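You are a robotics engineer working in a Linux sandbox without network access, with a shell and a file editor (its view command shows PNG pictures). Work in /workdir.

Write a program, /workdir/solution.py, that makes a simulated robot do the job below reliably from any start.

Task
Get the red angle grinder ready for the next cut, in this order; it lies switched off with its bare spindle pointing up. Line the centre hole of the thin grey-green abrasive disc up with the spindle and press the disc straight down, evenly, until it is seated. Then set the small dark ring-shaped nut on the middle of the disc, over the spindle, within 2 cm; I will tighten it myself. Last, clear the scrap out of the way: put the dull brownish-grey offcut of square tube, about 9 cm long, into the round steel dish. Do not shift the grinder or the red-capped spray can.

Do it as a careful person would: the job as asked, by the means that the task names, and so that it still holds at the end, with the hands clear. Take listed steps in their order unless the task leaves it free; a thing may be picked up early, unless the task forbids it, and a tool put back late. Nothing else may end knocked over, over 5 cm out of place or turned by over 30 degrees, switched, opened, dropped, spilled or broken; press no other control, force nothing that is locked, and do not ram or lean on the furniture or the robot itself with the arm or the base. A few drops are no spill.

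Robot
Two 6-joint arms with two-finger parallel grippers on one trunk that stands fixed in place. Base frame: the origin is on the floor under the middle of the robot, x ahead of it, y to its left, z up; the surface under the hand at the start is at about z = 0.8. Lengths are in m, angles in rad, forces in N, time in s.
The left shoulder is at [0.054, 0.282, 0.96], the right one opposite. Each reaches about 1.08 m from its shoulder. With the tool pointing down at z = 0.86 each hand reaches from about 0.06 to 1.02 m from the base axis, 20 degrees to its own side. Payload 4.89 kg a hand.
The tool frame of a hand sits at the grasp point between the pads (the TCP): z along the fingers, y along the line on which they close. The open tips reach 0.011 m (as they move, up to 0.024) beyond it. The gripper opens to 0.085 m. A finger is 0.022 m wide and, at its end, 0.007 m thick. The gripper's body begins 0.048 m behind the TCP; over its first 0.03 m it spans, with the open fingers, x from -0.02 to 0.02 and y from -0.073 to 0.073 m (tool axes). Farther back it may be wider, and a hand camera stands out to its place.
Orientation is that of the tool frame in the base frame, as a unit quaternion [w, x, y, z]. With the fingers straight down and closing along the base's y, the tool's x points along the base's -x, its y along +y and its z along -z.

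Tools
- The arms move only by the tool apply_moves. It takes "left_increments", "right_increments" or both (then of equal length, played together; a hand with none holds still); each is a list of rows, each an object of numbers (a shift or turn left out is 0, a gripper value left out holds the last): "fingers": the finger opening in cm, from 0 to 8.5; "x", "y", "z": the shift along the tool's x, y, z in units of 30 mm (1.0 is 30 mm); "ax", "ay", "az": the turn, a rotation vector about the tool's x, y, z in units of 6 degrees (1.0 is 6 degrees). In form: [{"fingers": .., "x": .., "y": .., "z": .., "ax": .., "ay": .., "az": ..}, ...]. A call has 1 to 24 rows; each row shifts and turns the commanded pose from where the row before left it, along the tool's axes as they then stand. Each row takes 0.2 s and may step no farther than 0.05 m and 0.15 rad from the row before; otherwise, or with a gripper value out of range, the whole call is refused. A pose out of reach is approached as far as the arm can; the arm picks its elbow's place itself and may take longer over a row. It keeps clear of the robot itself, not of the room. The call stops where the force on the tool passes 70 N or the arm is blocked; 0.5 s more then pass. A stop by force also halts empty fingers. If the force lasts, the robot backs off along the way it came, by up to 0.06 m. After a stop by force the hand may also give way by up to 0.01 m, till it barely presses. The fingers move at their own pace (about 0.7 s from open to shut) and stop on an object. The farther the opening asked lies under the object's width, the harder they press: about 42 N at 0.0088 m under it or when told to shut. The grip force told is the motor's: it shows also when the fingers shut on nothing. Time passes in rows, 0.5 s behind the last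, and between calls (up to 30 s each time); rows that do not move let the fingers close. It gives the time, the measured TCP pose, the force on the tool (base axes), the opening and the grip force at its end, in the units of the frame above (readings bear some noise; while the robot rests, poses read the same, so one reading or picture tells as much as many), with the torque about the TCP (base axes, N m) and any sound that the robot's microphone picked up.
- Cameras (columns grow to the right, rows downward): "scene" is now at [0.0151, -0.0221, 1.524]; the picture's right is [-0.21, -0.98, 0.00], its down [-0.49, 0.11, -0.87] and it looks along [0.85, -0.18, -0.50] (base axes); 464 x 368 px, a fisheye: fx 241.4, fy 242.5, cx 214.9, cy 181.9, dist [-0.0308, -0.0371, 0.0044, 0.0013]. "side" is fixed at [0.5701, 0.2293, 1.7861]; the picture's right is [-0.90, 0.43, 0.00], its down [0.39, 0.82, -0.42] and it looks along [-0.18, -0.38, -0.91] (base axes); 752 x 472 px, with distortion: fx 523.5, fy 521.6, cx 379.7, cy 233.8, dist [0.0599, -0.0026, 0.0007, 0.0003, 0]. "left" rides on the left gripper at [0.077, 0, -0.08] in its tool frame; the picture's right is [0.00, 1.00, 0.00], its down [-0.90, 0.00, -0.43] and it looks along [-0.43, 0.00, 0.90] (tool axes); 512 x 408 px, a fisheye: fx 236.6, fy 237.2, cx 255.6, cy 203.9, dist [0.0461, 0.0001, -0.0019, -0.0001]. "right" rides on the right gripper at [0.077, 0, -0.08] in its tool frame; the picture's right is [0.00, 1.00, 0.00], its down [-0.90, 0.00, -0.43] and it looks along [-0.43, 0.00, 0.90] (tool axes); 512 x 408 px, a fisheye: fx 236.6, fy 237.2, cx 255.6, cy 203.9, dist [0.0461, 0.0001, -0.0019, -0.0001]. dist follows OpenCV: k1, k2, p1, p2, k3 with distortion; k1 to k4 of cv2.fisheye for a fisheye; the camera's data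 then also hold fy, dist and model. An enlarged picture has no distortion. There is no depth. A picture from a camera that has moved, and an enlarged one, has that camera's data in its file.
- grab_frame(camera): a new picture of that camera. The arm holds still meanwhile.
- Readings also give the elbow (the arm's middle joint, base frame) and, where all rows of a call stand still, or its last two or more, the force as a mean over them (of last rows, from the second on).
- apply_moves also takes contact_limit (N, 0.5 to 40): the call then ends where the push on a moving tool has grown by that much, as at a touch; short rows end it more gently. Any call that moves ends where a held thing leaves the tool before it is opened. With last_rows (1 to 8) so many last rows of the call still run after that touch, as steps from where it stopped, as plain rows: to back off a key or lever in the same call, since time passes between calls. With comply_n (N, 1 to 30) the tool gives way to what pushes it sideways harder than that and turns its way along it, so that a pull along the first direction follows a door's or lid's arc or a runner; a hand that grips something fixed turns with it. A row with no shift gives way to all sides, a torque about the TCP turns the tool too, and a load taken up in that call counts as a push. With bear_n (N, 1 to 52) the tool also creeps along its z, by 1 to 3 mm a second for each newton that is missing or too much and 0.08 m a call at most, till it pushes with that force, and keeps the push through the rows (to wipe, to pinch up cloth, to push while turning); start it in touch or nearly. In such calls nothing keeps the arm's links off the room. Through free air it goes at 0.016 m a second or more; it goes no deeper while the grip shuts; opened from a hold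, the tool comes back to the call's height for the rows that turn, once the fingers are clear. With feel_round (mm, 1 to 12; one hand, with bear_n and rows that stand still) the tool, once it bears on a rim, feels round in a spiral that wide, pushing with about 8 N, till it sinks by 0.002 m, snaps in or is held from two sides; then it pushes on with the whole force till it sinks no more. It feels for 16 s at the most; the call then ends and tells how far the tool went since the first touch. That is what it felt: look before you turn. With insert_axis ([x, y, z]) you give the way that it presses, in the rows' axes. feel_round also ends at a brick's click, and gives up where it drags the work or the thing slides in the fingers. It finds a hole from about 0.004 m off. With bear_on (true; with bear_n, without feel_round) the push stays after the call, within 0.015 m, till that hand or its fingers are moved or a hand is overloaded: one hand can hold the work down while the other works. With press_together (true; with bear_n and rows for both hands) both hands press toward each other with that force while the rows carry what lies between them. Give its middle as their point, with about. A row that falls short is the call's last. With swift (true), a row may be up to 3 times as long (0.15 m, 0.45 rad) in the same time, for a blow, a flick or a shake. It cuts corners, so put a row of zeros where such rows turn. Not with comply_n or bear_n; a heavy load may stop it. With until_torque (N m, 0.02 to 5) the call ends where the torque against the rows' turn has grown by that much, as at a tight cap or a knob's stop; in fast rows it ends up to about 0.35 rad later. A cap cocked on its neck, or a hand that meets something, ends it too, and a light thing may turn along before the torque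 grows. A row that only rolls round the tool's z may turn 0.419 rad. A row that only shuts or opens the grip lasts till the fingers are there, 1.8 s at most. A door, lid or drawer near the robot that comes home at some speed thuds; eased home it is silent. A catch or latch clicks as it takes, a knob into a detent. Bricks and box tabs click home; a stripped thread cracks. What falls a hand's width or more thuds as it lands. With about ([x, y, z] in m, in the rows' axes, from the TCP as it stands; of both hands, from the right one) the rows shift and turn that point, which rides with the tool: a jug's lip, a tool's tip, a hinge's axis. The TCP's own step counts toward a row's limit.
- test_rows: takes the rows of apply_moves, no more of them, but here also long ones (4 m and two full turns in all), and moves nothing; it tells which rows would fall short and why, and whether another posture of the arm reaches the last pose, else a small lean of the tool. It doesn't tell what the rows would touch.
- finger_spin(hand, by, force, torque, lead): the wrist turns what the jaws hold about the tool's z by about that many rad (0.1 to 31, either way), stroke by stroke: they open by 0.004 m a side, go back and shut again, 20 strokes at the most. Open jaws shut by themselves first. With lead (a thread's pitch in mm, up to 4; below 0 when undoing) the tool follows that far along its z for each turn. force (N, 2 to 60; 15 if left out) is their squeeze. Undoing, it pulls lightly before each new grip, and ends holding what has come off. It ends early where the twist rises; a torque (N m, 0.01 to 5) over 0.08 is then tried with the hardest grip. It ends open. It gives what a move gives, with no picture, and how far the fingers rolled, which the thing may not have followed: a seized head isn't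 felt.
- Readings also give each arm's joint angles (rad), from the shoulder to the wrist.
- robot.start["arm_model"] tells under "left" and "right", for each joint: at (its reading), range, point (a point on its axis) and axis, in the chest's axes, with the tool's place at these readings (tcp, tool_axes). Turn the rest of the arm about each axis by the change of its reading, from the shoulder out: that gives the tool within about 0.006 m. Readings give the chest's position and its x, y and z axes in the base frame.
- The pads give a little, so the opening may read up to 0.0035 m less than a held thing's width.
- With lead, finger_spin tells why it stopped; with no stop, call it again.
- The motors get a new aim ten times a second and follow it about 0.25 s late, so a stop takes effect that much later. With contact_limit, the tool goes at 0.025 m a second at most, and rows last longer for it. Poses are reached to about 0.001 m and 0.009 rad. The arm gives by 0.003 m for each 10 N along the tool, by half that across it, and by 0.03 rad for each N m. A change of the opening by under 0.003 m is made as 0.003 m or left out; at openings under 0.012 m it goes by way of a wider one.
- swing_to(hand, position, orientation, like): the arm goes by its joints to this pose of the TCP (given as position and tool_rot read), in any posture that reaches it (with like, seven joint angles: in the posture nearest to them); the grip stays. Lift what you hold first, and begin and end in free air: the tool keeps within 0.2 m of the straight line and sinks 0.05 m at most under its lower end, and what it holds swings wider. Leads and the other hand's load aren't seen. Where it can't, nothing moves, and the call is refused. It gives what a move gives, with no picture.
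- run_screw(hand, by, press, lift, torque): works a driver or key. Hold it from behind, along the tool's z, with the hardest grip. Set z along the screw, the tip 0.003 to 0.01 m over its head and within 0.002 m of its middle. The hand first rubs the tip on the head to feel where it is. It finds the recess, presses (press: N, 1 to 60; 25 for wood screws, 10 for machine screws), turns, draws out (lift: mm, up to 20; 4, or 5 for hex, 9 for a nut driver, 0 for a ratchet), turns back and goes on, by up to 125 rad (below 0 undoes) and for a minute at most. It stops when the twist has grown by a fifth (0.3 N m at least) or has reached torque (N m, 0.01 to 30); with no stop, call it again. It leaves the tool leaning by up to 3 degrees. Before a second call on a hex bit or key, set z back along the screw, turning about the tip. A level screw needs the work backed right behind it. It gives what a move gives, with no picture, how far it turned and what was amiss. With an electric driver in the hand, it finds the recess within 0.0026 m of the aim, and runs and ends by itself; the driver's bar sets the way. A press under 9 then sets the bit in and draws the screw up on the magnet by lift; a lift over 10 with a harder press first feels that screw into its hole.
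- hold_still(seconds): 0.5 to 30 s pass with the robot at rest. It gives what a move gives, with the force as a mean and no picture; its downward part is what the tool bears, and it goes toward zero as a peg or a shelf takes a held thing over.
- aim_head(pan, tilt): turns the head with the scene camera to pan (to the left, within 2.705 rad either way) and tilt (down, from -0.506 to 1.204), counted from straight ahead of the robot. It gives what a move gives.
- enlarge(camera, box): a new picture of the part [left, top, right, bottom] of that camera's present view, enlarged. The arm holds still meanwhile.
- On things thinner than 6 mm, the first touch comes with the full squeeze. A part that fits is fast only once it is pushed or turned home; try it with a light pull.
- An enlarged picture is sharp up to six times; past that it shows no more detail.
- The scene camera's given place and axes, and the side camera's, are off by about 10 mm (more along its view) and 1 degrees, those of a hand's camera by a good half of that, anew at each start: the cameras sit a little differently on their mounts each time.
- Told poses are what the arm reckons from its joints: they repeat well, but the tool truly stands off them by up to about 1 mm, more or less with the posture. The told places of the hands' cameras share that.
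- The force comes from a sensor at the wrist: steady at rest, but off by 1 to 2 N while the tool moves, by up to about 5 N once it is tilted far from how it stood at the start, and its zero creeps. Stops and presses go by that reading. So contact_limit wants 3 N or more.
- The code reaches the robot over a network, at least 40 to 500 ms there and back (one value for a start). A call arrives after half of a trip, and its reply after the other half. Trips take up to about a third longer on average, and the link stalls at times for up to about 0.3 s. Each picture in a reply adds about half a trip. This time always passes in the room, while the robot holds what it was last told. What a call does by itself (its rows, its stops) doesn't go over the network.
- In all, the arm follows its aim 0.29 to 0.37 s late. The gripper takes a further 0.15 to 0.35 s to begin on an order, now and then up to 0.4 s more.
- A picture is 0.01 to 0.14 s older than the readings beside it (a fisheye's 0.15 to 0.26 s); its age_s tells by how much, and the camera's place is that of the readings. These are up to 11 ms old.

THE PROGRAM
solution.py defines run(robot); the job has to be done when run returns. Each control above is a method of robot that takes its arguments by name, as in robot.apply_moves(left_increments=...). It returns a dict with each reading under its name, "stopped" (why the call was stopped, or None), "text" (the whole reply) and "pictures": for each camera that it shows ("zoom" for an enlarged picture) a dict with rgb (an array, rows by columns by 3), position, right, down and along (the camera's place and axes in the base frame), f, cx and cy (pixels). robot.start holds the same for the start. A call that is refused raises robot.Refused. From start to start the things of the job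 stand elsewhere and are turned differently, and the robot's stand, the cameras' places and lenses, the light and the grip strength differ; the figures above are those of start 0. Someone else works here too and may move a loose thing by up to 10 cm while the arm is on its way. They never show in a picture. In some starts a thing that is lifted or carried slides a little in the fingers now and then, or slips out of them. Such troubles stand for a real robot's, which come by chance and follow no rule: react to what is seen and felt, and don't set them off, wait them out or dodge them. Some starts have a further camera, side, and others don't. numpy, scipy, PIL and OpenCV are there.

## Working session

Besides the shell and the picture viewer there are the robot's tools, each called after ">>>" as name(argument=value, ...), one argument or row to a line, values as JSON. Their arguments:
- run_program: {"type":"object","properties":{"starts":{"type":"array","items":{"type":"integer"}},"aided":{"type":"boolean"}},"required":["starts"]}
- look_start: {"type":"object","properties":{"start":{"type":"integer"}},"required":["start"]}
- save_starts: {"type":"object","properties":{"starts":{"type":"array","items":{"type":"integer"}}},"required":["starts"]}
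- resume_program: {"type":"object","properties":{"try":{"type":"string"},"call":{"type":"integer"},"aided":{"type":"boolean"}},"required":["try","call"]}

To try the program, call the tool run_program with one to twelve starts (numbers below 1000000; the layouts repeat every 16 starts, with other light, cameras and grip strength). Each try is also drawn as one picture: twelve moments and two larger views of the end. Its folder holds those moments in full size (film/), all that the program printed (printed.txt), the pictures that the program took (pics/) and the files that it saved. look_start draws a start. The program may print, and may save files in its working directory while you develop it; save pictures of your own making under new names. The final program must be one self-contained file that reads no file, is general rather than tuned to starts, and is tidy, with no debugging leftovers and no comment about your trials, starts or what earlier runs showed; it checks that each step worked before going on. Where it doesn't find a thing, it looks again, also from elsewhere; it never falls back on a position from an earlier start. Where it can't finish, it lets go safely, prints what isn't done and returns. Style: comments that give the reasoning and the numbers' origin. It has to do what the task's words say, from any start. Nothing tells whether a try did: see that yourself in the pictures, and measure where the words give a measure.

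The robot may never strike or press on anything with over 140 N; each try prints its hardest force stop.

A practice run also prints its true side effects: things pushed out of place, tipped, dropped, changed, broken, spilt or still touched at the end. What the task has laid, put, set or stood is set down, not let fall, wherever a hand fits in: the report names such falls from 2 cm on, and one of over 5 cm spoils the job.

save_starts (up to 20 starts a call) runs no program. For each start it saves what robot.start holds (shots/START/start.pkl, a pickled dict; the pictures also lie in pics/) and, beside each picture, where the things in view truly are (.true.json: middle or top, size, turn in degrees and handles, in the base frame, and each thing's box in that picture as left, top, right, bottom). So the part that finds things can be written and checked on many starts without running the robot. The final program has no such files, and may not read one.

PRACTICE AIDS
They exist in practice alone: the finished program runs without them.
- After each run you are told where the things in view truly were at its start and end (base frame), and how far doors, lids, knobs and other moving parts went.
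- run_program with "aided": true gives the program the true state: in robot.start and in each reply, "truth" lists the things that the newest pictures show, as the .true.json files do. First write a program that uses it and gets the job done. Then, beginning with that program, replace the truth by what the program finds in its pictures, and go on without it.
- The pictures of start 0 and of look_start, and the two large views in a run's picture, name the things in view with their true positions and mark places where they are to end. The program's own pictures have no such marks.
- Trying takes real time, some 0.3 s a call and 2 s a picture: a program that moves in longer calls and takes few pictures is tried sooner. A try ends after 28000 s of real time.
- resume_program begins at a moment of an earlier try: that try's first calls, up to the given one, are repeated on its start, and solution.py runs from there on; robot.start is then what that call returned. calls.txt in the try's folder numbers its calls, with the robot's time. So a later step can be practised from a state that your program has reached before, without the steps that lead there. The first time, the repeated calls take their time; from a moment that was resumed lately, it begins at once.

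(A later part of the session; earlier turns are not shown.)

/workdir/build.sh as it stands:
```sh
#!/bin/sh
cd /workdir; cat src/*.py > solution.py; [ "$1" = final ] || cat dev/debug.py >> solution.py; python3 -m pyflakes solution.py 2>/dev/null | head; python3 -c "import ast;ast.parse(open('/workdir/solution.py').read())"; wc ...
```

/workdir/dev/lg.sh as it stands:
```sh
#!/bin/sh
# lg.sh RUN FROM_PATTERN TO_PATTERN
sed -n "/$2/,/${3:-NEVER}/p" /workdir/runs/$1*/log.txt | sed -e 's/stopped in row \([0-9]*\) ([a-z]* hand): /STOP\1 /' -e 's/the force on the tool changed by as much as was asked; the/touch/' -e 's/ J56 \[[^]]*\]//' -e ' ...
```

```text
The disc is seated, the nut lies loose on it, and the offcut is in the dish.

start 8047: the program ran to its end; ended at 418 s after 201 calls; force stops 0; side effects: none; picture: runs/035_start8047/film.png
truly, at the start (base frame, m): grinder spindle middle [0.443, 0.176, 0.874], turned to -0.0 degrees (shut 0.0, open 360.0); knurled flange nut middle [0.5, 0.04, 0.804], turned 90.0 degrees; spare abrasive disc middle [0.62, -0.1, 1.0], turned 90.0 degrees; dull tube offcut middle [0.35, -0.014, 0.81], turned 90.0 degrees; steel parts dish middle [0.33, -0.2, 0.821], turned 90.0 degrees; lid middle [0.62, -0.1, 0.973], turned 90.0 degrees; marked wedge middle [0.615, 0.319, 0.838], turned 152.0 degrees; angle grinder middle [0.321, 0.181, 0.835], turned -3.0 degrees; grinder switch middle [0.344, 0.214, 0.831], slid to 0.0 (shut 0.0, open 0.013); earth clamp middle [0.677, -0.385, 0.909], turned 96.0 degrees; earth clamp lever middle [0.683, -0.433, 0.926], turned to -0.3 degrees (shut -4.0, open 36.0); welded chair frame middle [0.676, 0.276, 0.813], turned 138.0 degrees; spray can middle [0.62, -0.1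, 0.889], turned 90.0 degrees; tape measure middle [0.471, -0.218, 0.818], turned 113.0 degrees
truly, at the end (base frame, m): grinder spindle middle [0.444, 0.174, 0.875], turned to -17.8 degrees (shut 0.0, open 360.0); knurled flange nut middle [0.444, 0.174, 0.882], turned -128.0 degrees; spare abrasive disc middle [0.444, 0.174, 0.877], turned 109.0 degrees; dull tube offcut middle [0.33, -0.199, 0.824], turned 89.0 degrees; steel parts dish middle [0.33, -0.2, 0.821], turned 90.0 degrees; lid middle [0.62, -0.1, 0.973], turned 90.0 degrees; earth clamp middle [0.675, -0.385, 0.903], turned 96.0 degrees; earth clamp lever middle [0.68, -0.433, 0.92], turned to -0.3 degrees (shut -4.0, open 36.0); marked wedge middle [0.615, 0.319, 0.838], turned 152.0 degrees; tape lock middle [0.479, -0.253, 0.818], slid to 0.0 (shut 0.0, open 0.012); tape measure middle [0.471, -0.218, 0.818], turned 113.0 degrees; spray can middle [0.62, -0.1, 0.889], turned 90.0 degrees; grinder switch middle [0.346, 0.213, 0.832], slid to 0.0 (shut 0.0, open 0.013); angle grinder middle [0.323, 0.181, 0.834], turned -3.0 degrees; welded chair frame middle [0.676, 0.276, 0.813], turned 138.0 degrees; wrist strap middle [0.444, -0.106, 0.803]
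truly, parts that move: grinder spindle turns from 0 (shut) to 360 (open) degrees: -0 at the start, -18.4 to 0.1 on the way, -17.8 at the end; grinder switch slides from 0 (shut) to 13 (open) mm: 0 at the start, 0 to 0 on the way, 0 at the end; earth clamp lever turns from -4 (shut) to 36 (open) degrees: -0.3 at the start, -0.3 to -0.3 on the way, -0.3 at the end; spindle lock button slides from 0 (shut) to 4 (open) mm: -0 at the start, -0 to -0 on the way, -0 at the end; tape hook slides from 0 (shut) to 1000 (open) mm: -0 at the start, -0 to -0 on the way, -0 at the end; tape lock slides from 0 (shut) to 12 (open) mm: 0 at the start, 0 to 0 on the way, 0 at the end; mains switch turns from 0 (shut) to 90 (open) degrees: 90 at the start, 90 to 90 on the way, 90 at the end; long tube tail turns from -30 (shut) to 90 (open) degrees: -0 at the start, -0 to -0 on the way, -0 at the end
The disc is seated, the nut lies loose on it, and the offcut is in the dish.

start 9048: the program ran to its end; ended at 429 s after 204 calls; force stops 0; side effects: none; picture: runs/035_start9048/film.png
truly, at the start (base frame, m): grinder spindle middle [0.542, 0.175, 0.875], turned to -0.0 degrees (shut 0.0, open 360.0); knurled flange nut middle [0.6, 0.04, 0.804], turned 90.0 degrees; spare abrasive disc middle [0.72, -0.1, 1.0], turned 90.0 degrees; dull tube offcut middle [0.45, -0.014, 0.81], turned 90.0 degrees; steel parts dish middle [0.43, -0.2, 0.821], turned 90.0 degrees; lid middle [0.72, -0.1, 0.973], turned 90.0 degrees; tape measure middle [0.571, -0.218, 0.818], turned 113.0 degrees; tape lock middle [0.579, -0.253, 0.818], slid to 0.0 (shut 0.0, open 0.012); spray can middle [0.72, -0.1, 0.889], turned 90.0 degrees; grinder switch middle [0.444, 0.213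, 0.83], slid to 0.0 (shut 0.0, open 0.013); angle grinder middle [0.421, 0.181, 0.834], turned -3.0 degrees; wrist strap middle [0.544, -0.106, 0.803]; marked wedge middle [0.715, 0.319, 0.838], turned 152.0 degrees; earth clamp middle [0.777, -0.385, 0.909], turned 96.0 degrees; earth clamp lever middle [0.783, -0.433, 0.926], turned to -0.3 degrees (shut -4.0, open 36.0)
truly, at the end (base frame, m): grinder spindle middle [0.542, 0.174, 0.875], turned to -26.2 degrees (shut 0.0, open 360.0); knurled flange nut middle [0.542, 0.174, 0.882], turned -152.0 degrees; spare abrasive disc middle [0.542, 0.174, 0.877], turned 108.0 degrees; dull tube offcut middle [0.431, -0.2, 0.824], turned 89.0 degrees; steel parts dish middle [0.43, -0.2, 0.821], turned 90.0 degrees; grinder switch middle [0.444, 0.212, 0.832], slid to -0.0 (shut 0.0, open 0.013); tape lock middle [0.579, -0.253, 0.818], slid to 0.0 (shut 0.0, open 0.012); tape measure middle [0.571, -0.218, 0.818], turned 113.0 degrees; lid middle [0.72, -0.1, 0.973], turned 90.0 degrees; angle grinder middle [0.421, 0.18, 0.834], turned -2.0 degrees; marked wedge middle [0.715, 0.319, 0.838], turned 152.0 degrees; earth clamp middle [0.777, -0.385, 0.909], turned 96.0 degrees; earth clamp lever middle [0.783, -0.433, 0.926], turned to -0.3 degrees (shut -4.0, open 36.0); combination square middle [0.466, -0.46, 0.809], turned 164.0 degrees; rule lock nut middle [0.474, -0.487, 0.812], turned to 0.0 degrees (shut 0.0, open 120.0); spray can middle [0.72, -0.1, 0.889], turned 90.0 degrees
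truly, parts that move: grinder spindle turns from 0 (shut) to 360 (open) degrees: -0 at the start, -26.2 to 0.6 on the way, -26.2 at the end; tape lock slides from 0 (shut) to 12 (open) mm: 0 at the start, 0 to 0 on the way, 0 at the end; grinder switch slides from 0 (shut) to 13 (open) mm: 0 at the start, 0 to 0 on the way, -0 at the end; earth clamp lever turns from -4 (shut) to 36 (open) degrees: -0.3 at the start, -0.3 to -0.3 on the way, -0.3 at the end; tape hook slides from 0 (shut) to 1000 (open) mm: -0 at the start, -0 to -0 on the way, -0 at the end; spindle lock button slides from 0 (shut) to 4 (open) mm: -0 at the start, -0 to -0 on the way, -0 at the end; mains switch turns from 0 (shut) to 90 (open) degrees: 90 at the start, 90 to 90 on the way, 90 at the end; long tube tail turns from -30 (shut) to 90 (open) degrees: -0 at the start, -0 to -0 on the way, -0 at the end
Setback: the nut is not where it was.
The disc is seated, the nut lies loose on it, and the offcut is in the dish.

start 10049: the program ran to its end; ended at 434 s after 208 calls; force stops 0; side effects: none; picture: runs/035_start10049/film.png
truly, at the start (base frame, m): grinder spindle middle [0.492, 0.126, 0.875], turned to -0.0 degrees (shut 0.0, open 360.0); knurled flange nut middle [0.55, -0.01, 0.804], turned 90.0 degrees; spare abrasive disc middle [0.67, -0.15, 1.0], turned 90.0 degrees; dull tube offcut middle [0.4, -0.064, 0.81], turned 90.0 degrees; steel parts dish middle [0.38, -0.25, 0.821], turned 90.0 degrees; marked wedge middle [0.665, 0.27, 0.838], turned 152.0 degrees; grinder switch middle [0.394, 0.164, 0.83], slid to 0.0 (shut 0.0, open 0.013); angle grinder middle [0.371, 0.131, 0.834], turned -3.0 degrees; lid middle [0.67, -0.15, 0.973],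 turned 90.0 degrees; welded chair frame middle [0.726, 0.226, 0.813], turned 138.0 degrees; spray can middle [0.67, -0.15, 0.889], turned 90.0 degrees; tape measure middle [0.521, -0.268, 0.818], turned 113.0 degrees; wrist strap middle [0.494, -0.155, 0.803]
truly, at the end (base frame, m): grinder spindle middle [0.492, 0.121, 0.875], turned to -709.8 degrees (shut 0.0, open 360.0); knurled flange nut middle [0.492, 0.121, 0.882], turned -109.0 degrees; spare abrasive disc middle [0.492, 0.121, 0.877], turned 144.0 degrees; dull tube offcut middle [0.384, -0.253, 0.824], turned 90.0 degrees; steel parts dish middle [0.38, -0.25, 0.821], turned 90.0 degrees; lid middle [0.67, -0.15, 0.973], turned 90.0 degrees; tape lock middle [0.529, -0.302, 0.818], slid to 0.0 (shut 0.0, open 0.012); tape measure middle [0.521, -0.268, 0.818], turned 113.0 degrees; marked wedge middle [0.665, 0.27, 0.838], turned 152.0 degrees; spray can middle [0.67, -0.15, 0.889], turned 90.0 degrees; earth clamp middle [0.728, -0.435, 0.909], turned 96.0 degrees; earth clamp lever middle [0.733, -0.482, 0.926], turned to -0.3 degrees (shut -4.0, open 36.0); grinder switch middle [0.396, 0.164, 0.832], slid to -0.0 (shut 0.0, open 0.013); wrist strap middle [0.494, -0.155, 0.803]; angle grinder middle [0.371, 0.132, 0.834], turned -5.0 degrees; combination square middle [0.416, -0.51, 0.809], turned 164.0 degrees
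truly, parts that move: grinder spindle turns from 0 (shut) to 360 (open) degrees: -0 at the start, -711.8 to 0.2 on the way, -709.8 at the end; grinder switch slides from 0 (shut) to 13 (open) mm: 0 at the start, 0 to 0 on the way, -0 at the end; earth clamp lever turns from -4 (shut) to 36 (open) degrees: -0.3 at the start, -0.3 to -0.3 on the way, -0.3 at the end; spindle lock button slides from 0 (shut) to 4 (open) mm: -0 at the start, -0 to -0 on the way, -0 at the end; tape lock slides from 0 (shut) to 12 (open) mm: 0 at the start, 0 to 0 on the way, 0 at the end; tape hook slides from 0 (shut) to 1000 (open) mm: -0 at the start, -0 to -0 on the way, -0 at the end; mains switch turns from 0 (shut) to 90 (open) degrees: 90 at the start, 90 to 90 on the way, 90 at the end; long tube tail turns from -30 (shut) to 90 (open) degrees: -0 at the start, -0 to -0 on the way, -0 at the end
The disc is seated, the nut lies loose on it, and the offcut is in the dish.

start 11050: the program ran to its end; ended at 378 s after 200 calls; force stops 0; side effects: none; picture: runs/035_start11050/film.png
truly, at the start (base frame, m): grinder spindle middle [0.443, 0.176, 0.874], turned to -0.0 degrees (shut 0.0, open 360.0); knurled flange nut middle [0.5, 0.04, 0.804], turned 90.0 degrees; spare abrasive disc middle [0.62, -0.1, 1.0], turned 90.0 degrees; dull tube offcut middle [0.35, -0.014, 0.81], turned 90.0 degrees; steel parts dish middle [0.33, -0.2, 0.821], turned 90.0 degrees; lid middle [0.62, -0.1, 0.973], turned 90.0 degrees; spindle lock button middle [0.474, 0.173, 0.842], slid to -0.0 (shut 0.0, open 0.004); spray can middle [0.62, -0.1, 0.889], turned 90.0 degrees; earth clamp middle [0.677, -0.385, 0.909], turned 96.0 degrees; marked wedge middle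 [0.615, 0.319, 0.838], turned 152.0 degrees; earth clamp lever middle [0.683, -0.433, 0.926], turned to -0.3 degrees (shut -4.0, open 36.0); tape measure middle [0.471, -0.218, 0.818], turned 113.0 degrees; tape lock middle [0.479, -0.253, 0.818], slid to 0.0 (shut 0.0, open 0.012); angle grinder middle [0.321, 0.181, 0.835], turned -3.0 degrees; grinder switch middle [0.344, 0.214, 0.831], slid to 0.0 (shut 0.0, open 0.013); welded chair frame middle [0.676, 0.276, 0.813], turned 138.0 degrees
truly, at the end (base frame, m): grinder spindle middle [0.444, 0.176, 0.875], turned to -37.0 degrees (shut 0.0, open 360.0); knurled flange nut middle [0.444, 0.176, 0.882], turned -147.0 degrees; spare abrasive disc middle [0.444, 0.176, 0.877], turned 90.0 degrees; dull tube offcut middle [0.33, -0.2, 0.824], turned 90.0 degrees; steel parts dish middle [0.33, -0.2, 0.821], turned 90.0 degrees; lid middle [0.62, -0.1, 0.973], turned 90.0 degrees; earth clamp middle [0.675, -0.385, 0.903], turned 96.0 degrees; earth clamp lever middle [0.68, -0.433, 0.92], turned to -0.3 degrees (shut -4.0, open 36.0); marked wedge middle [0.615, 0.319, 0.838], turned 152.0 degrees; tape lock middle [0.479, -0.253, 0.818], slid to 0.0 (shut 0.0, open 0.012); spindle lock button middle [0.476, 0.174, 0.842], slid to -0.0 (shut 0.0, open 0.004); tape measure middle [0.471, -0.218, 0.818], turned 113.0 degrees; spray can middle [0.62, -0.1, 0.889], turned 90.0 degrees; grinder switch middle [0.346, 0.214, 0.83], slid to 0.0 (shut 0.0, open 0.013); angle grinder middle [0.323, 0.182, 0.834], turned -3.0 degrees; welded chair frame middle [0.676, 0.276, 0.813], turned 138.0 degrees
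truly, parts that move: grinder spindle turns from 0 (shut) to 360 (open) degrees: -0 at the start, -37.6 to -0 on the way, -37 at the end; spindle lock button slides from 0 (shut) to 4 (open) mm: -0 at the start, -0 to -0 on the way, -0 at the end; earth clamp lever turns from -4 (shut) to 36 (open) degrees: -0.3 at the start, -0.3 to -0.3 on the way, -0.3 at the end; tape lock slides from 0 (shut) to 12 (open) mm: 0 at the start, 0 to 0 on the way, 0 at the end; grinder switch slides from 0 (shut) to 13 (open) mm: 0 at the start, 0 to 0 on the way, 0 at the end; tape hook slides from 0 (shut) to 1000 (open) mm: -0 at the start, -0 to -0 on the way, -0 at the end; mains switch turns from 0 (shut) to 90 (open) degrees: 90 at the start, 90 to 90 on the way, 90 at the end; long tube tail turns from -30 (shut) to 90 (open) degrees: -0 at the start, -0 to -0 on the way, -0 at the end
The disc is seated, the nut lies loose on it, and the offcut is in the dish.

start 12051: the program ran to its end; ended at 376 s after 191 calls; force stops 0; side effects: none; picture: runs/035_start12051/film.png
truly, at the start (base frame, m): grinder spindle middle [0.492, 0.176, 0.875], turned to -0.0 degrees (shut 0.0, open 360.0); knurled flange nut middle [0.55, 0.04, 0.804], turned 90.0 degrees; spare abrasive disc middle [0.67, -0.1, 1.0], turned 90.0 degrees; dull tube offcut middle [0.4, -0.014, 0.81], turned 90.0 degrees; steel parts dish middle [0.38, -0.2, 0.821], turned 90.0 degrees; lid middle [0.67, -0.1, 0.973], turned 90.0 degrees; earth clamp middle [0.728, -0.385, 0.909], turned 96.0 degrees; earth clamp lever middle [0.733, -0.432, 0.926], turned to -0.3 degrees (shut -4.0, open 36.0); spindle lock button middle [0.524, 0.173, 0.842], slid to -0.0 (shut 0.0,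 open 0.004); tape lock middle [0.529, -0.252, 0.818], slid to 0.0 (shut 0.0, open 0.012); tape measure middle [0.521, -0.218, 0.818], turned 113.0 degrees; spray can middle [0.67, -0.1, 0.889], turned 90.0 degrees; grinder switch middle [0.394, 0.214, 0.83], slid to 0.0 (shut 0.0, open 0.013); angle grinder middle [0.371, 0.181, 0.834], turned -3.0 degrees; marked wedge middle [0.665, 0.32, 0.838], turned 152.0 degrees; combination square middle [0.416, -0.46, 0.809], turned 164.0 degrees
truly, at the end (base frame, m): grinder spindle middle [0.492, 0.172, 0.875], turned to -18.9 degrees (shut 0.0, open 360.0); knurled flange nut middle [0.492, 0.172, 0.882], turned -127.0 degrees; spare abrasive disc middle [0.492, 0.172, 0.877], turned 106.0 degrees; dull tube offcut middle [0.38, -0.201, 0.824], turned 89.0 degrees; steel parts dish middle [0.38, -0.2, 0.821], turned 90.0 degrees; lid middle [0.67, -0.1, 0.973], turned 90.0 degrees; tape lock middle [0.529, -0.252, 0.818], slid to 0.0 (shut 0.0, open 0.012); earth clamp middle [0.728, -0.385, 0.909], turned 96.0 degrees; tape measure middle [0.521, -0.218, 0.818], turned 113.0 degrees; marked wedge middle [0.665, 0.32, 0.838], turned 152.0 degrees; earth clamp lever middle [0.733, -0.432, 0.926], turned to -0.3 degrees (shut -4.0, open 36.0); grinder switch middle [0.395, 0.213, 0.832], slid to -0.0 (shut 0.0, open 0.013); angle grinder middle [0.371, 0.181, 0.834], turned -3.0 degrees; spray can middle [0.67, -0.1, 0.889], turned 90.0 degrees; combination square middle [0.416, -0.46, 0.809], turned 164.0 degrees; rule lock nut middle [0.424, -0.487, 0.812], turned to 0.0 degrees (shut 0.0, open 120.0)
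truly, parts that move: grinder spindle turns from 0 (shut) to 360 (open) degrees: -0 at the start, -20 to -0 on the way, -18.9 at the end; earth clamp lever turns from -4 (shut) to 36 (open) degrees: -0.3 at the start, -0.3 to -0.3 on the way, -0.3 at the end; spindle lock button slides from 0 (shut) to 4 (open) mm: -0 at the start, -0 to -0 on the way, -0 at the end; tape lock slides from 0 (shut) to 12 (open) mm: 0 at the start, 0 to 0 on the way, 0 at the end; grinder switch slides from 0 (shut) to 13 (open) mm: 0 at the start, 0 to 0 on the way, -0 at the end; tape hook slides from 0 (shut) to 1000 (open) mm: -0 at the start, -0 to -0 on the way, -0 at the end; mains switch turns from 0 (shut) to 90 (open) degrees: 90 at the start, 90 to 90 on the way, 90 at the end; long tube tail turns from -30 (shut) to 90 (open) degrees: -0 at the start, -0 to -0 on the way, -0 at the end
The disc is seated, the nut lies loose on it, and the offcut is in the dish.
```

```bash
cd /workdir && head -5 runs/035_start10049/calls.txt | cut -c1-250; ls runs/035_start10049/pics | head -80 | tr '\n' ' '; for s in 1040 3042 4043 6045 9048; do echo; echo == $s; grep -n "grab_frame\|enlarge" runs/035_start$s/calls.txt | sed -n '24,36p' | cut -c1-70 | tr '\n' ';'; done
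```

```text
1 2.5 s apply_moves
2 2.8 s grab_frame
3 3.1 s grab_frame
4 5.8 s apply_moves
5 6.0 s grab_frame
000_left.json 000_left.png 000_right.json 000_right.png 000_scene.json 000_scene.png 000_side.json 000_side.png 002_left.json 002_left.png 003_right.json 003_right.png 006_left.json 006_left.png 007_right.json 007_right.png 009_left.json 009_left.png 010_right.json 010_right.png 013_left.json 013_left.png 014_right.json 014_right.png 016_left.json 016_left.png 017_right.json 017_right.png 020_left.json 020_left.png 021_right.json 021_right.png 023_left.json 023_left.png 024_right.json 024_right.png 032_zoom.json 032_zoom.png 039_zoom.json 039_zoom.png 041_zoom.json 041_zoom.png 044_zoom.json 044_zoom.png 050_zoom.json 050_zoom.png 051_zoom.json 051_zoom.png 055_zoom.json 055_zoom.png 058_zoom.json 058_zoom.png 061_zoom.json 061_zoom.png 072_zoom.json 072_zoom.png 083_left.json 083_left.png 085_left.json 085_left.png 088_left.json 088_left.png 091_zoom.json 091_zoom.png 094_zoom.json 094_zoom.png 110_zoom.json 110_zoom.png 112_zoom.json 112_zoom.png 114_zoom.json 114_zoom.png 120_zoom.json 120_zoom.png 131_zoom.json 131_zoom.png 138_zoom.json 138_zoom.png 145_zoom.json 145_zoom.png 
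== 1040
56:56 114.5 s enlarge;65:65 131.4 s grab_frame;67:67 133.6 s grab_frame;69:69 135.7 s grab_frame;72:72 140.5 s enlarge;74:74 145.1 s enlarge;80:80 155.9 s grab_frame;82:82 158.1 s grab_frame;84:84 160.2 s grab_frame;87:87 167.0 s enlarge;89:89 171.6 s enlarge;100:100 195.6 s grab_frame;102:102 197.8 s grab_frame;
== 3042
64:64 146.1 s grab_frame;66:66 148.7 s grab_frame;68:68 151.4 s grab_frame;71:71 157.2 s enlarge;73:73 162.3 s enlarge;79:79 174.5 s grab_frame;81:81 177.2 s grab_frame;83:83 179.9 s grab_frame;86:86 185.2 s enlarge;88:88 190.4 s enlarge;101:101 225.0 s enlarge;103:103 227.4 s enlarge;105:105 230.5 s enlarge;
== 4043
57:57 116.5 s enlarge;66:66 133.6 s grab_frame;68:68 135.8 s grab_frame;70:70 138.0 s grab_frame;73:73 142.9 s enlarge;75:75 147.5 s enlarge;81:81 158.6 s grab_frame;83:83 160.8 s grab_frame;85:85 162.9 s grab_frame;88:88 169.4 s enlarge;90:90 174.1 s enlarge;102:102 202.8 s enlarge;104:104 204.8 s enlarge;
== 6045
63:63 120.6 s grab_frame;65:65 122.4 s grab_frame;67:67 124.3 s grab_frame;70:70 128.8 s enlarge;72:72 133.2 s enlarge;78:78 143.3 s grab_frame;80:80 145.2 s grab_frame;82:82 147.0 s grab_frame;85:85 153.4 s enlarge;87:87 157.8 s enlarge;99:99 184.4 s enlarge;101:101 186.1 s enlarge;103:103 188.3 s enlarge;
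== 9048
57:57 119.8 s enlarge;66:66 137.1 s grab_frame;68:68 139.3 s grab_frame;70:70 141.6 s grab_frame;73:73 146.7 s enlarge;75:75 151.3 s enlarge;81:81 162.7 s grab_frame;83:83 165.0 s grab_frame;85:85 167.3 s grab_frame;88:88 172.3 s enlarge;90:90 176.9 s enlarge;102:102 206.7 s enlarge;104:104 208.7 s enlarge;
```

```bash
cd /workdir && python3 - <<'EOF'
import cv2,numpy as np
rows=[]
for s,a,b in ((1040,67,82),(3042,66,81),(4043,68,83),(6045,65,80),(9048,68,83)):
    ims=[]
    for n in (a,b):
        im=cv2.imread(f'runs/035_start{s}/pics/{n:03d}_left.png')[30:260,110:400].copy()
        cv2.putText(im,f'{s} #{n}',(4,16),0,0.5,(0,255,255),1); ims.append(im)
    rows.append(np.vstack(ims))
cv2.imwrite('/tmp/v.png',np.hstack(rows))
EOF
./build.sh
```

```text
1197 solution.py[ WARN:0@0.022] global loadsave.cpp:275 findDecoder imread_('runs/035_start1040/pics/067_left.png'): can't open/read file: check file path/integrity
Traceback (most recent call last):
  File "<stdin>", line 6, in <module>
TypeError: 'NoneType' object is not subscriptable
```

View /tmp/v.png

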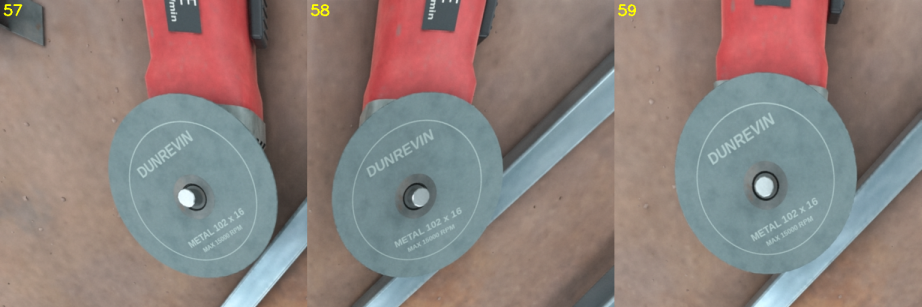

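>>> run_program(
  starts=[10049],
  aided=true,
)

```text
start 10049: the program ran to its end; ended at 495 s after 252 calls; force stops 0; side effects: none; picture: runs/036_start10049/film.png
truly, at the start (base frame, m): grinder spindle middle [0.492, 0.126, 0.875], turned to -0.0 degrees (shut 0.0, open 360.0); knurled flange nut middle [0.55, -0.01, 0.804], turned 90.0 degrees; spare abrasive disc middle [0.67, -0.15, 1.0], turned 90.0 degrees; dull tube offcut middle [0.4, -0.064, 0.81], turned 90.0 degrees; steel parts dish middle [0.38, -0.25, 0.821], turned 90.0 degrees; marked wedge middle [0.665, 0.27, 0.838], turned 152.0 degrees; grinder switch middle [0.394, 0.164, 0.83], slid to 0.0 (shut 0.0, open 0.013); angle grinder middle [0.371, 0.131, 0.834], turned -3.0 degrees; lid middle [0.67, -0.15, 0.973], turned 90.0 degrees; welded chair frame middle [0.726, 0.226, 0.813], turned 138.0 degrees; spray can middle [0.67, -0.15, 0.889], turned 90.0 degrees; tape measure middle [0.521, -0.268, 0.818], turned 113.0 degrees; wrist strap middle [0.494, -0.155, 0.803]
truly, at the end (base frame, m): grinder spindle middle [0.492, 0.122, 0.875], turned to -42.1 degrees (shut 0.0, open 360.0); knurled flange nut middle [0.492, 0.122, 0.882], turned 150.0 degrees; spare abrasive disc middle [0.492, 0.122, 0.877], turned 93.0 degrees; dull tube offcut middle [0.382, -0.254, 0.824], turned 90.0 degrees; steel parts dish middle [0.38, -0.25, 0.821], turned 90.0 degrees; lid middle [0.67, -0.15, 0.973], turned 90.0 degrees; tape lock middle [0.529, -0.302, 0.818], slid to 0.0 (shut 0.0, open 0.012); tape measure middle [0.521, -0.268, 0.818], turned 113.0 degrees; marked wedge middle [0.665, 0.27, 0.838], turned 152.0 degrees; spray can middle [0.67, -0.15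, 0.889], turned 90.0 degrees; earth clamp middle [0.728, -0.435, 0.909], turned 96.0 degrees; earth clamp lever middle [0.733, -0.482, 0.926], turned to -0.3 degrees (shut -4.0, open 36.0); grinder switch middle [0.395, 0.164, 0.832], slid to -0.0 (shut 0.0, open 0.013); wrist strap middle [0.494, -0.155, 0.803]; angle grinder middle [0.371, 0.131, 0.834], turned -4.0 degrees; combination square middle [0.416, -0.51, 0.809], turned 164.0 degrees
truly, parts that move: grinder spindle turns from 0 (shut) to 360 (open) degrees: -0 at the start, -42.8 to 0.2 on the way, -42.1 at the end; grinder switch slides from 0 (shut) to 13 (open) mm: 0 at the start, 0 to 0 on the way, -0 at the end; earth clamp lever turns from -4 (shut) to 36 (open) degrees: -0.3 at the start, -0.3 to -0.3 on the way, -0.3 at the end; spindle lock button slides from 0 (shut) to 4 (open) mm: -0 at the start, -0 to -0 on the way, -0 at the end; tape hook slides from 0 (shut) to 1000 (open) mm: -0 at the start, -0 to -0 on the way, -0 at the end; tape lock slides from 0 (shut) to 12 (open) mm: 0 at the start, 0 to 0 on the way, 0 at the end; mains switch turns from 0 (shut) to 90 (open) degrees: 90 at the start, 90 to 90 on the way, 90 at the end; long tube tail turns from -30 (shut) to 90 (open) degrees: -0 at the start, -0 to -0 on the way, -0 at the end
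Setback: the nut has slipped out of the fingers.
Setback: the nut has slipped out of the fingers.
The disc is seated, the nut lies loose on it, and the offcut is in the dish.
```

```bash
cd /workdir && ./build.sh final && cmp solution.py final_v2.py && echo same_as_run_035 && cmp solution.py runs/035_start1040/solution.py && echo matches_run; for s in 1040 3042 4043 6045 9048; do echo -n "$s: "; ls runs/035_start$s/pics | grep "_left.png" | tail -n +9 | tr '\n' ' '; echo; done; sh dev/lg.sh 036_start10049 'brake' 'clear_offcut' | grep -E "brake|bear_n|TROUBLE" | cut -c1-150
```

```text
1116 solution.py
same_as_run_035
matches_run
1040: 081_left.png 083_left.png 086_left.png 099_left.png 101_left.png 103_left.png 123_left.png 125_left.png 127_left.png 
3042: 081_left.png 083_left.png 085_left.png 099_left.png 101_left.png 103_left.png 
4043: 082_left.png 085_left.png 087_left.png 100_left.png 103_left.png 105_left.png 
6045: 078_left.png 081_left.png 083_left.png 096_left.png 099_left.png 101_left.png 
9048: 083_left.png 085_left.png 087_left.png 101_left.png 103_left.png 105_left.png 
#136 250.6 brake:941 R n1 [0.5204 -0.3002 1.1149] F [-0.6 -1.9 1.7] op 0.0 
#137 254.4 brake:944 R n15 [0.467 0.0039 0.9115] F [-1.2 -1.9 3.7] op 0.0 
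#138 257.2 brake:945 R n10 [0.4792 0.0627 0.8979] F [-1.6 -1.9 3.6] op 0.0 
#139 259.7 brake:946 R n17 [0.4796 0.0625 0.8914] F [-1.6 -2.9 3.8] op 0.0 cl3 STOP9 touch 
#140 261.3 brake:948 R n4 [0.4793 0.0618 0.8906] F [-1.5 -4.4 6.2] op 0.0 {'bear_n': 6.1 'bear_on': 1} RF 6.2 0.8906
#151 279.0 start_nut:976 L n18 [0.4923 0.1241 0.9102] F [0.6 -1.0 3.0] op 0.0312 {'bear_n': 2.2} RF 6.5 0.8903
#159 294.7 run_nut_down:996 L n18 [0.4926 0.122 0.9167] F [-1.1 0.6 5.7] op 0.018 {'bear_n': 5.1} RF 6.5 0.8894
#167 311.9 run_nut_down:996 L n18 [0.4923 0.1208 0.9155] F [-1.0 0.0 5.9] op 0.018 {'bear_n': 5.1} RF 6.6 0.8894
#174 327.6 run_nut_down:996 L n18 [0.492 0.1216 0.9145] F [-1.6 0.8 5.9] op 0.018 {'bear_n': 5.6} RF 6.5 0.8893
#180 341.6 run_nut_down:996 L n18 [0.4923 0.1208 0.9132] F [-1.2 -1.5 5.2] op 0.0175 {'bear_n': 5.4} RF 6.4 0.8894
#186 355.5 run_nut_down:996 L n18 [0.4921 0.121 0.9121] F [-0.6 1.1 6.3] op 0.018 {'bear_n': 5.2} RF 6.5 0.8893
#192 369.4 run_nut_down:996 L n18 [0.492 0.1206 0.911] F [-2.3 1.4 6.5] op 0.018 {'bear_n': 5.0} RF 6.7 0.8893
#198 383.3 run_nut_down:996 L n18 [0.4919 0.1212 0.9099] F [-2.1 -1.1 5.6] op 0.0175 {'bear_n': 5.4} RF 4.8 0.8896
#204 397.3 run_nut_down:996 L n18 [0.4921 0.1205 0.9101] F [-3.1 0.6 7.2] op 0.018 {'bear_n': 5.9} RF 6.5 0.8893
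```

```bash
cd /workdir && python3 - <<'EOF'
import cv2,numpy as np
cols=[]
for s,ns in ((1040,(83,101,125)),(3042,(83,101)),(4043,(85,103)),(6045,(81,99)),(9048,(85,103))):
    ims=[]
    for n in ns[:2]:
        im=cv2.imread(f'runs/035_start{s}/pics/{n:03d}_left.png')[20:260,110:400].copy()
        cv2.putText(im,f'{s} #{n}',(4,16),0,0.5,(0,255,255),1); ims.append(im)
    cols.append(np.vstack(ims))
cv2.imwrite('/tmp/moved.png',np.hstack(cols))
EOF
sed -n '68,135p' runs/035_start1040/calls.txt | awk '{printf "%s:%s ", $1, substr($4,1,4)}'; echo; cat runs/035_start1040/printed.txt | cut -c1-200 | tail -5
```

```text
68:appl 69:grab 70:appl 71:appl 72:enla 73:appl 74:enla 75:appl 76:appl 77:appl 78:appl 79:appl 80:grab 81:appl 82:grab 83:appl 84:grab 85:appl 86:appl 87:enla 88:appl 89:enla 90:appl 91:appl 92:appl 93:appl 94:appl 95:appl 96:appl 97:appl 98:appl 99:appl 100:grab 101:appl 102:grab 103:appl 104:grab 105:appl 106:appl 107:enla 108:appl 109:enla 110:appl 111:appl 112:appl 113:appl 114:appl 115:appl 116:appl 117:appl 118:appl 119:appl 120:appl 121:appl 122:enla 123:appl 124:enla 125:appl 126:enla 127:appl 128:appl 129:appl 130:appl 131:appl 132:enla 133:appl 134:appl 135:appl 
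Setback: the nut is not where it was.
The disc is seated, the nut lies loose on it, and the offcut is in the dish.
```

View /tmp/moved.png

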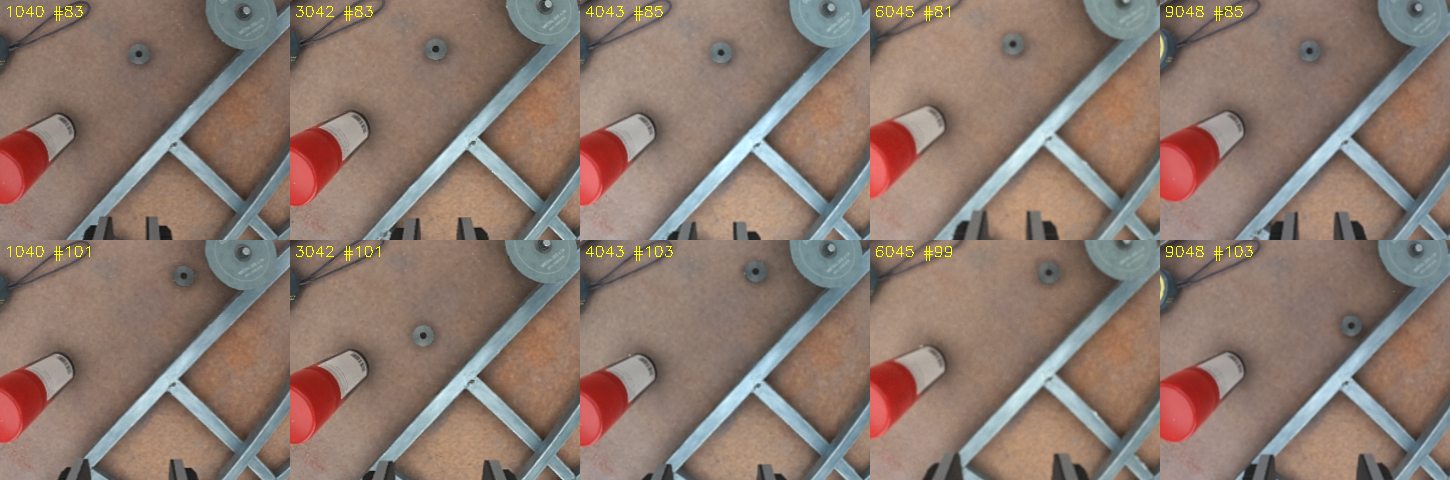

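```bash
cd /workdir && cmp solution.py final_v2.py && cmp solution.py runs/035_start1040/solution.py && echo same && wc -l solution.py && python -m py_compile solution.py && echo compiles; grep -n -i -E "open\(|pickle|np\.load|imread|imwrite|\.save\(|truth|debug|start [0-9]|trial|earlier run|practice" solution.py; ls runs | tail -30
```

```text
same
1116 solution.py
compiles
032_start35
032_start36
032_start37
032_start38
032_start39
033_start0
033_start1
033_start2
033_start3
033_start4
033_start5
034_start1
034_start10
034_start12
034_start7
034_start8
034_start9
035_start10049
035_start1040
035_start11050
035_start12051
035_start2041
035_start3042
035_start4043
035_start5044
035_start6045
035_start7046
035_start8047
035_start9048
036_start10049
```

```bash
cd /workdir && for d in runs/035_*; do echo "== $d"; cat $d/printed.txt | tail -15; done
```

```text
== runs/035_start10049
The disc is seated, the nut lies loose on it, and the offcut is in the dish.
== runs/035_start1040
Setback: the nut is not where it was.
The disc is seated, the nut lies loose on it, and the offcut is in the dish.
== runs/035_start11050
The disc is seated, the nut lies loose on it, and the offcut is in the dish.
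== runs/035_start12051
The disc is seated, the nut lies loose on it, and the offcut is in the dish.
== runs/035_start2041
The disc is seated, the nut lies loose on it, and the offcut is in the dish.
== runs/035_start3042
Setback: the nut is not where it was.
The disc is seated, the nut lies loose on it, and the offcut is in the dish.
== runs/035_start4043
Setback: the nut is not where it was.
The disc is seated, the nut lies loose on it, and the offcut is in the dish.
== runs/035_start5044
The disc is seated, the nut lies loose on it, and the offcut is in the dish.
== runs/035_start6045
Setback: the nut is not where it was.
The disc is seated, the nut lies loose on it, and the offcut is in the dish.
== runs/035_start7046
The disc is seated, the nut lies loose on it, and the offcut is in the dish.
== runs/035_start8047
The disc is seated, the nut lies loose on it, and the offcut is in the dish.
== runs/035_start9048
Setback: the nut is not where it was.
The disc is seated, the nut lies loose on it, and the offcut is in the dish.
```

```bash
cd /workdir && sed -n 1,40p solution.py && grep -n -i -E "spin|thread|tight" solution.py | head -80
```

```text
"""Gets the angle grinder ready: disc on the spindle, nut on the disc, offcut into the dish.

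All seeing is done with the two hand cameras, which are first calibrated on the bench's texture.
Things are found by their outlines and tones, and measured again from close by just before they
are needed. The right hand, held level, takes the disc by its rim and lowers it over the spindle
while the left camera looks through the hole. The left fingertips press the disc home. The left
hand sets the nut on and lets it run down the thread till it lies on the disc, untightened. The
right hand lays the offcut into the dish. Each step checks itself by sight, touch or sound, and
is begun afresh when a thing has moved or slipped.

Lengths are in m and angles in rad; points are in the base frame. `axes` is a matrix whose
columns are the tool's x, y and z. The position of a thing is the middle of its top.
"""
import re

import cv2
import numpy as np
from scipy.optimize import least_squares
from scipy.spatial.transform import Rotation

UP = np.array([0.0, 0.0, 1.0])
DOWN = np.diag([-1.0, 1.0, -1.0])   # fingers down, closing along the base's y


class Trouble(Exception):
    """A step can't be done."""


class Setback(Trouble):
    """A step went wrong in a way that a fresh attempt may mend."""


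def turn(vector):
    return Rotation.from_rotvec(vector).as_matrix()


def flat(angle):
    return np.array([np.cos(angle), np.sin(angle), 0.0])


1:"""Gets the angle grinder ready: disc on the spindle, nut on the disc, offcut into the dish.
5:are needed. The right hand, held level, takes the disc by its rim and lowers it over the spindle
7:hand sets the nut on and lets it run down the thread till it lies on the disc, untightened. The
196:        spin = np.exp(1j * pose[3])
197:        return pose[:3] + in_plane(points * spin), in_plane(normals * spin)
357:SPINDLE_OVER_DISC = 0.0107   # how far the spindle stands out of the seated disc
365:SPINDLE = Thing("spindle", rings(0.005), np.arange(0.07, 0.11, 0.005), 0.0015, rings(0.002), (0.35, -0.30, 0.06))
377:    """The grinder's spindle is too small to be told from all else on the bench,
379:    name = "grinder's spindle"
393:                found = SPINDLE.find(views, at_height(middle + end * axis, centre[2]), 0.045)
512:            shift, spin = target - here, Rotation.from_matrix(axes.T @ wanted).as_rotvec()
513:            count = int(np.ceil(max(np.linalg.norm(shift) / step, np.linalg.norm(spin) / 0.14, 1)))
515:                values = np.r_[axes.T @ shift / 0.03, spin / np.radians(6)] / count
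517:                axes = axes @ turn(spin / count)
628:        self.spindle = None               # the middle of its top
629:        self.hub = None                   # the middle of the disc's top, once it is on the spindle
663:        spindle, _ = self.seen.get(Grinder) or self.seek(self.left, Grinder)
664:        self.high = max(disc[2], spindle[2]) + 0.085   # a level hand reaches 0.073 down
690:        """The spindle from both sides, which gives heights, and last from straight above."""
693:            self.travel(self.left, self.spindle + [EYE, aside, 0.09], 0)
694:            views.append(self.left.look(self.spindle - 0.005 * UP, radius))
837:    def put_disc_on_spindle(self):
838:        """Lines the hole up with the spindle, lowers the disc onto the flange and lets go."""
840:        self.spindle, to_body = self.recall(left, Grinder)
842:        self.spindle, _ = pinpoint(views, "spindle", SPINDLE.outline, self.spindle, loose=0.004)
843:        flange, _, _ = fit(views[-1:], FLANGE, self.spindle - (SPINDLE_OVER_DISC + DISC_THICK) * UP, span=0.0015)
844:        self.avoid([self.spindle], 0.005)
850:        aside = self.spindle + [EYE, 0.18, 0.1]
852:        hover = self.spindle + 0.015 * UP - PINCH * axes[:, 2]
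854:        left.move(self.spindle + [EYE, 0, 0.1], DOWN)   # its camera looks straight through the hole
857:        # The hole has 3 mm of play on the spindle, but only 1 mm on the boss at its foot.
860:                raise Setback("the disc has caught on the spindle")
874:        """Two fingertips, one each side of the spindle, press the disc down evenly."""
892:        """Gets the disc onto the spindle, and presses it till it is heard to snap home."""
896:            self.put_disc_on_spindle()
899:            self.travel(self.left, self.spindle + [EYE, 0, 0.09], 0)
902:            top, _ = pinpoint([view], "spindle", SPINDLE.outline, self.spindle)
911:        """Where the nut's top is, if it lies on the disc or sits on the spindle."""
927:            self.put_back(left)   # it may have leant on the spindle; on the bench it lies flat again
938:        """The spindle would turn along with the nut, so a fingertip bears lightly on the disc's rim."""
954:        """Sets the held nut on the spindle. Gives where its top is if the thread holds it up, else None."""
958:        # The hand stands 3 cm beyond the spindle, so that its camera sees the hub past the nut.
959:        hover = self.hub + (SPINDLE_OVER_DISC + TIPS + 0.02) * UP + 0.03 * flat(yaw)
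967:        resting = hub + (SPINDLE_OVER_DISC + NUT_THICK) * UP   # the nut's top when it lies on the spindle's
969:        # The bore finds the spindle from about 1 mm off. A nut that sits askew shows less of its outline.
978:            # On the thread it is now lower by its 1.6 mm lead-in and by the stroke's gain.
983:        raise Setback("the nut does not go onto the spindle")
986:        """The thread holds the nut 9 mm off the disc, so it is spun down. Two fingertips on its top
987:        do that: they slip before they could tighten it or drag the grinder, as a grip would."""
1003:            raise Setback("the nut does not go down the thread")
```

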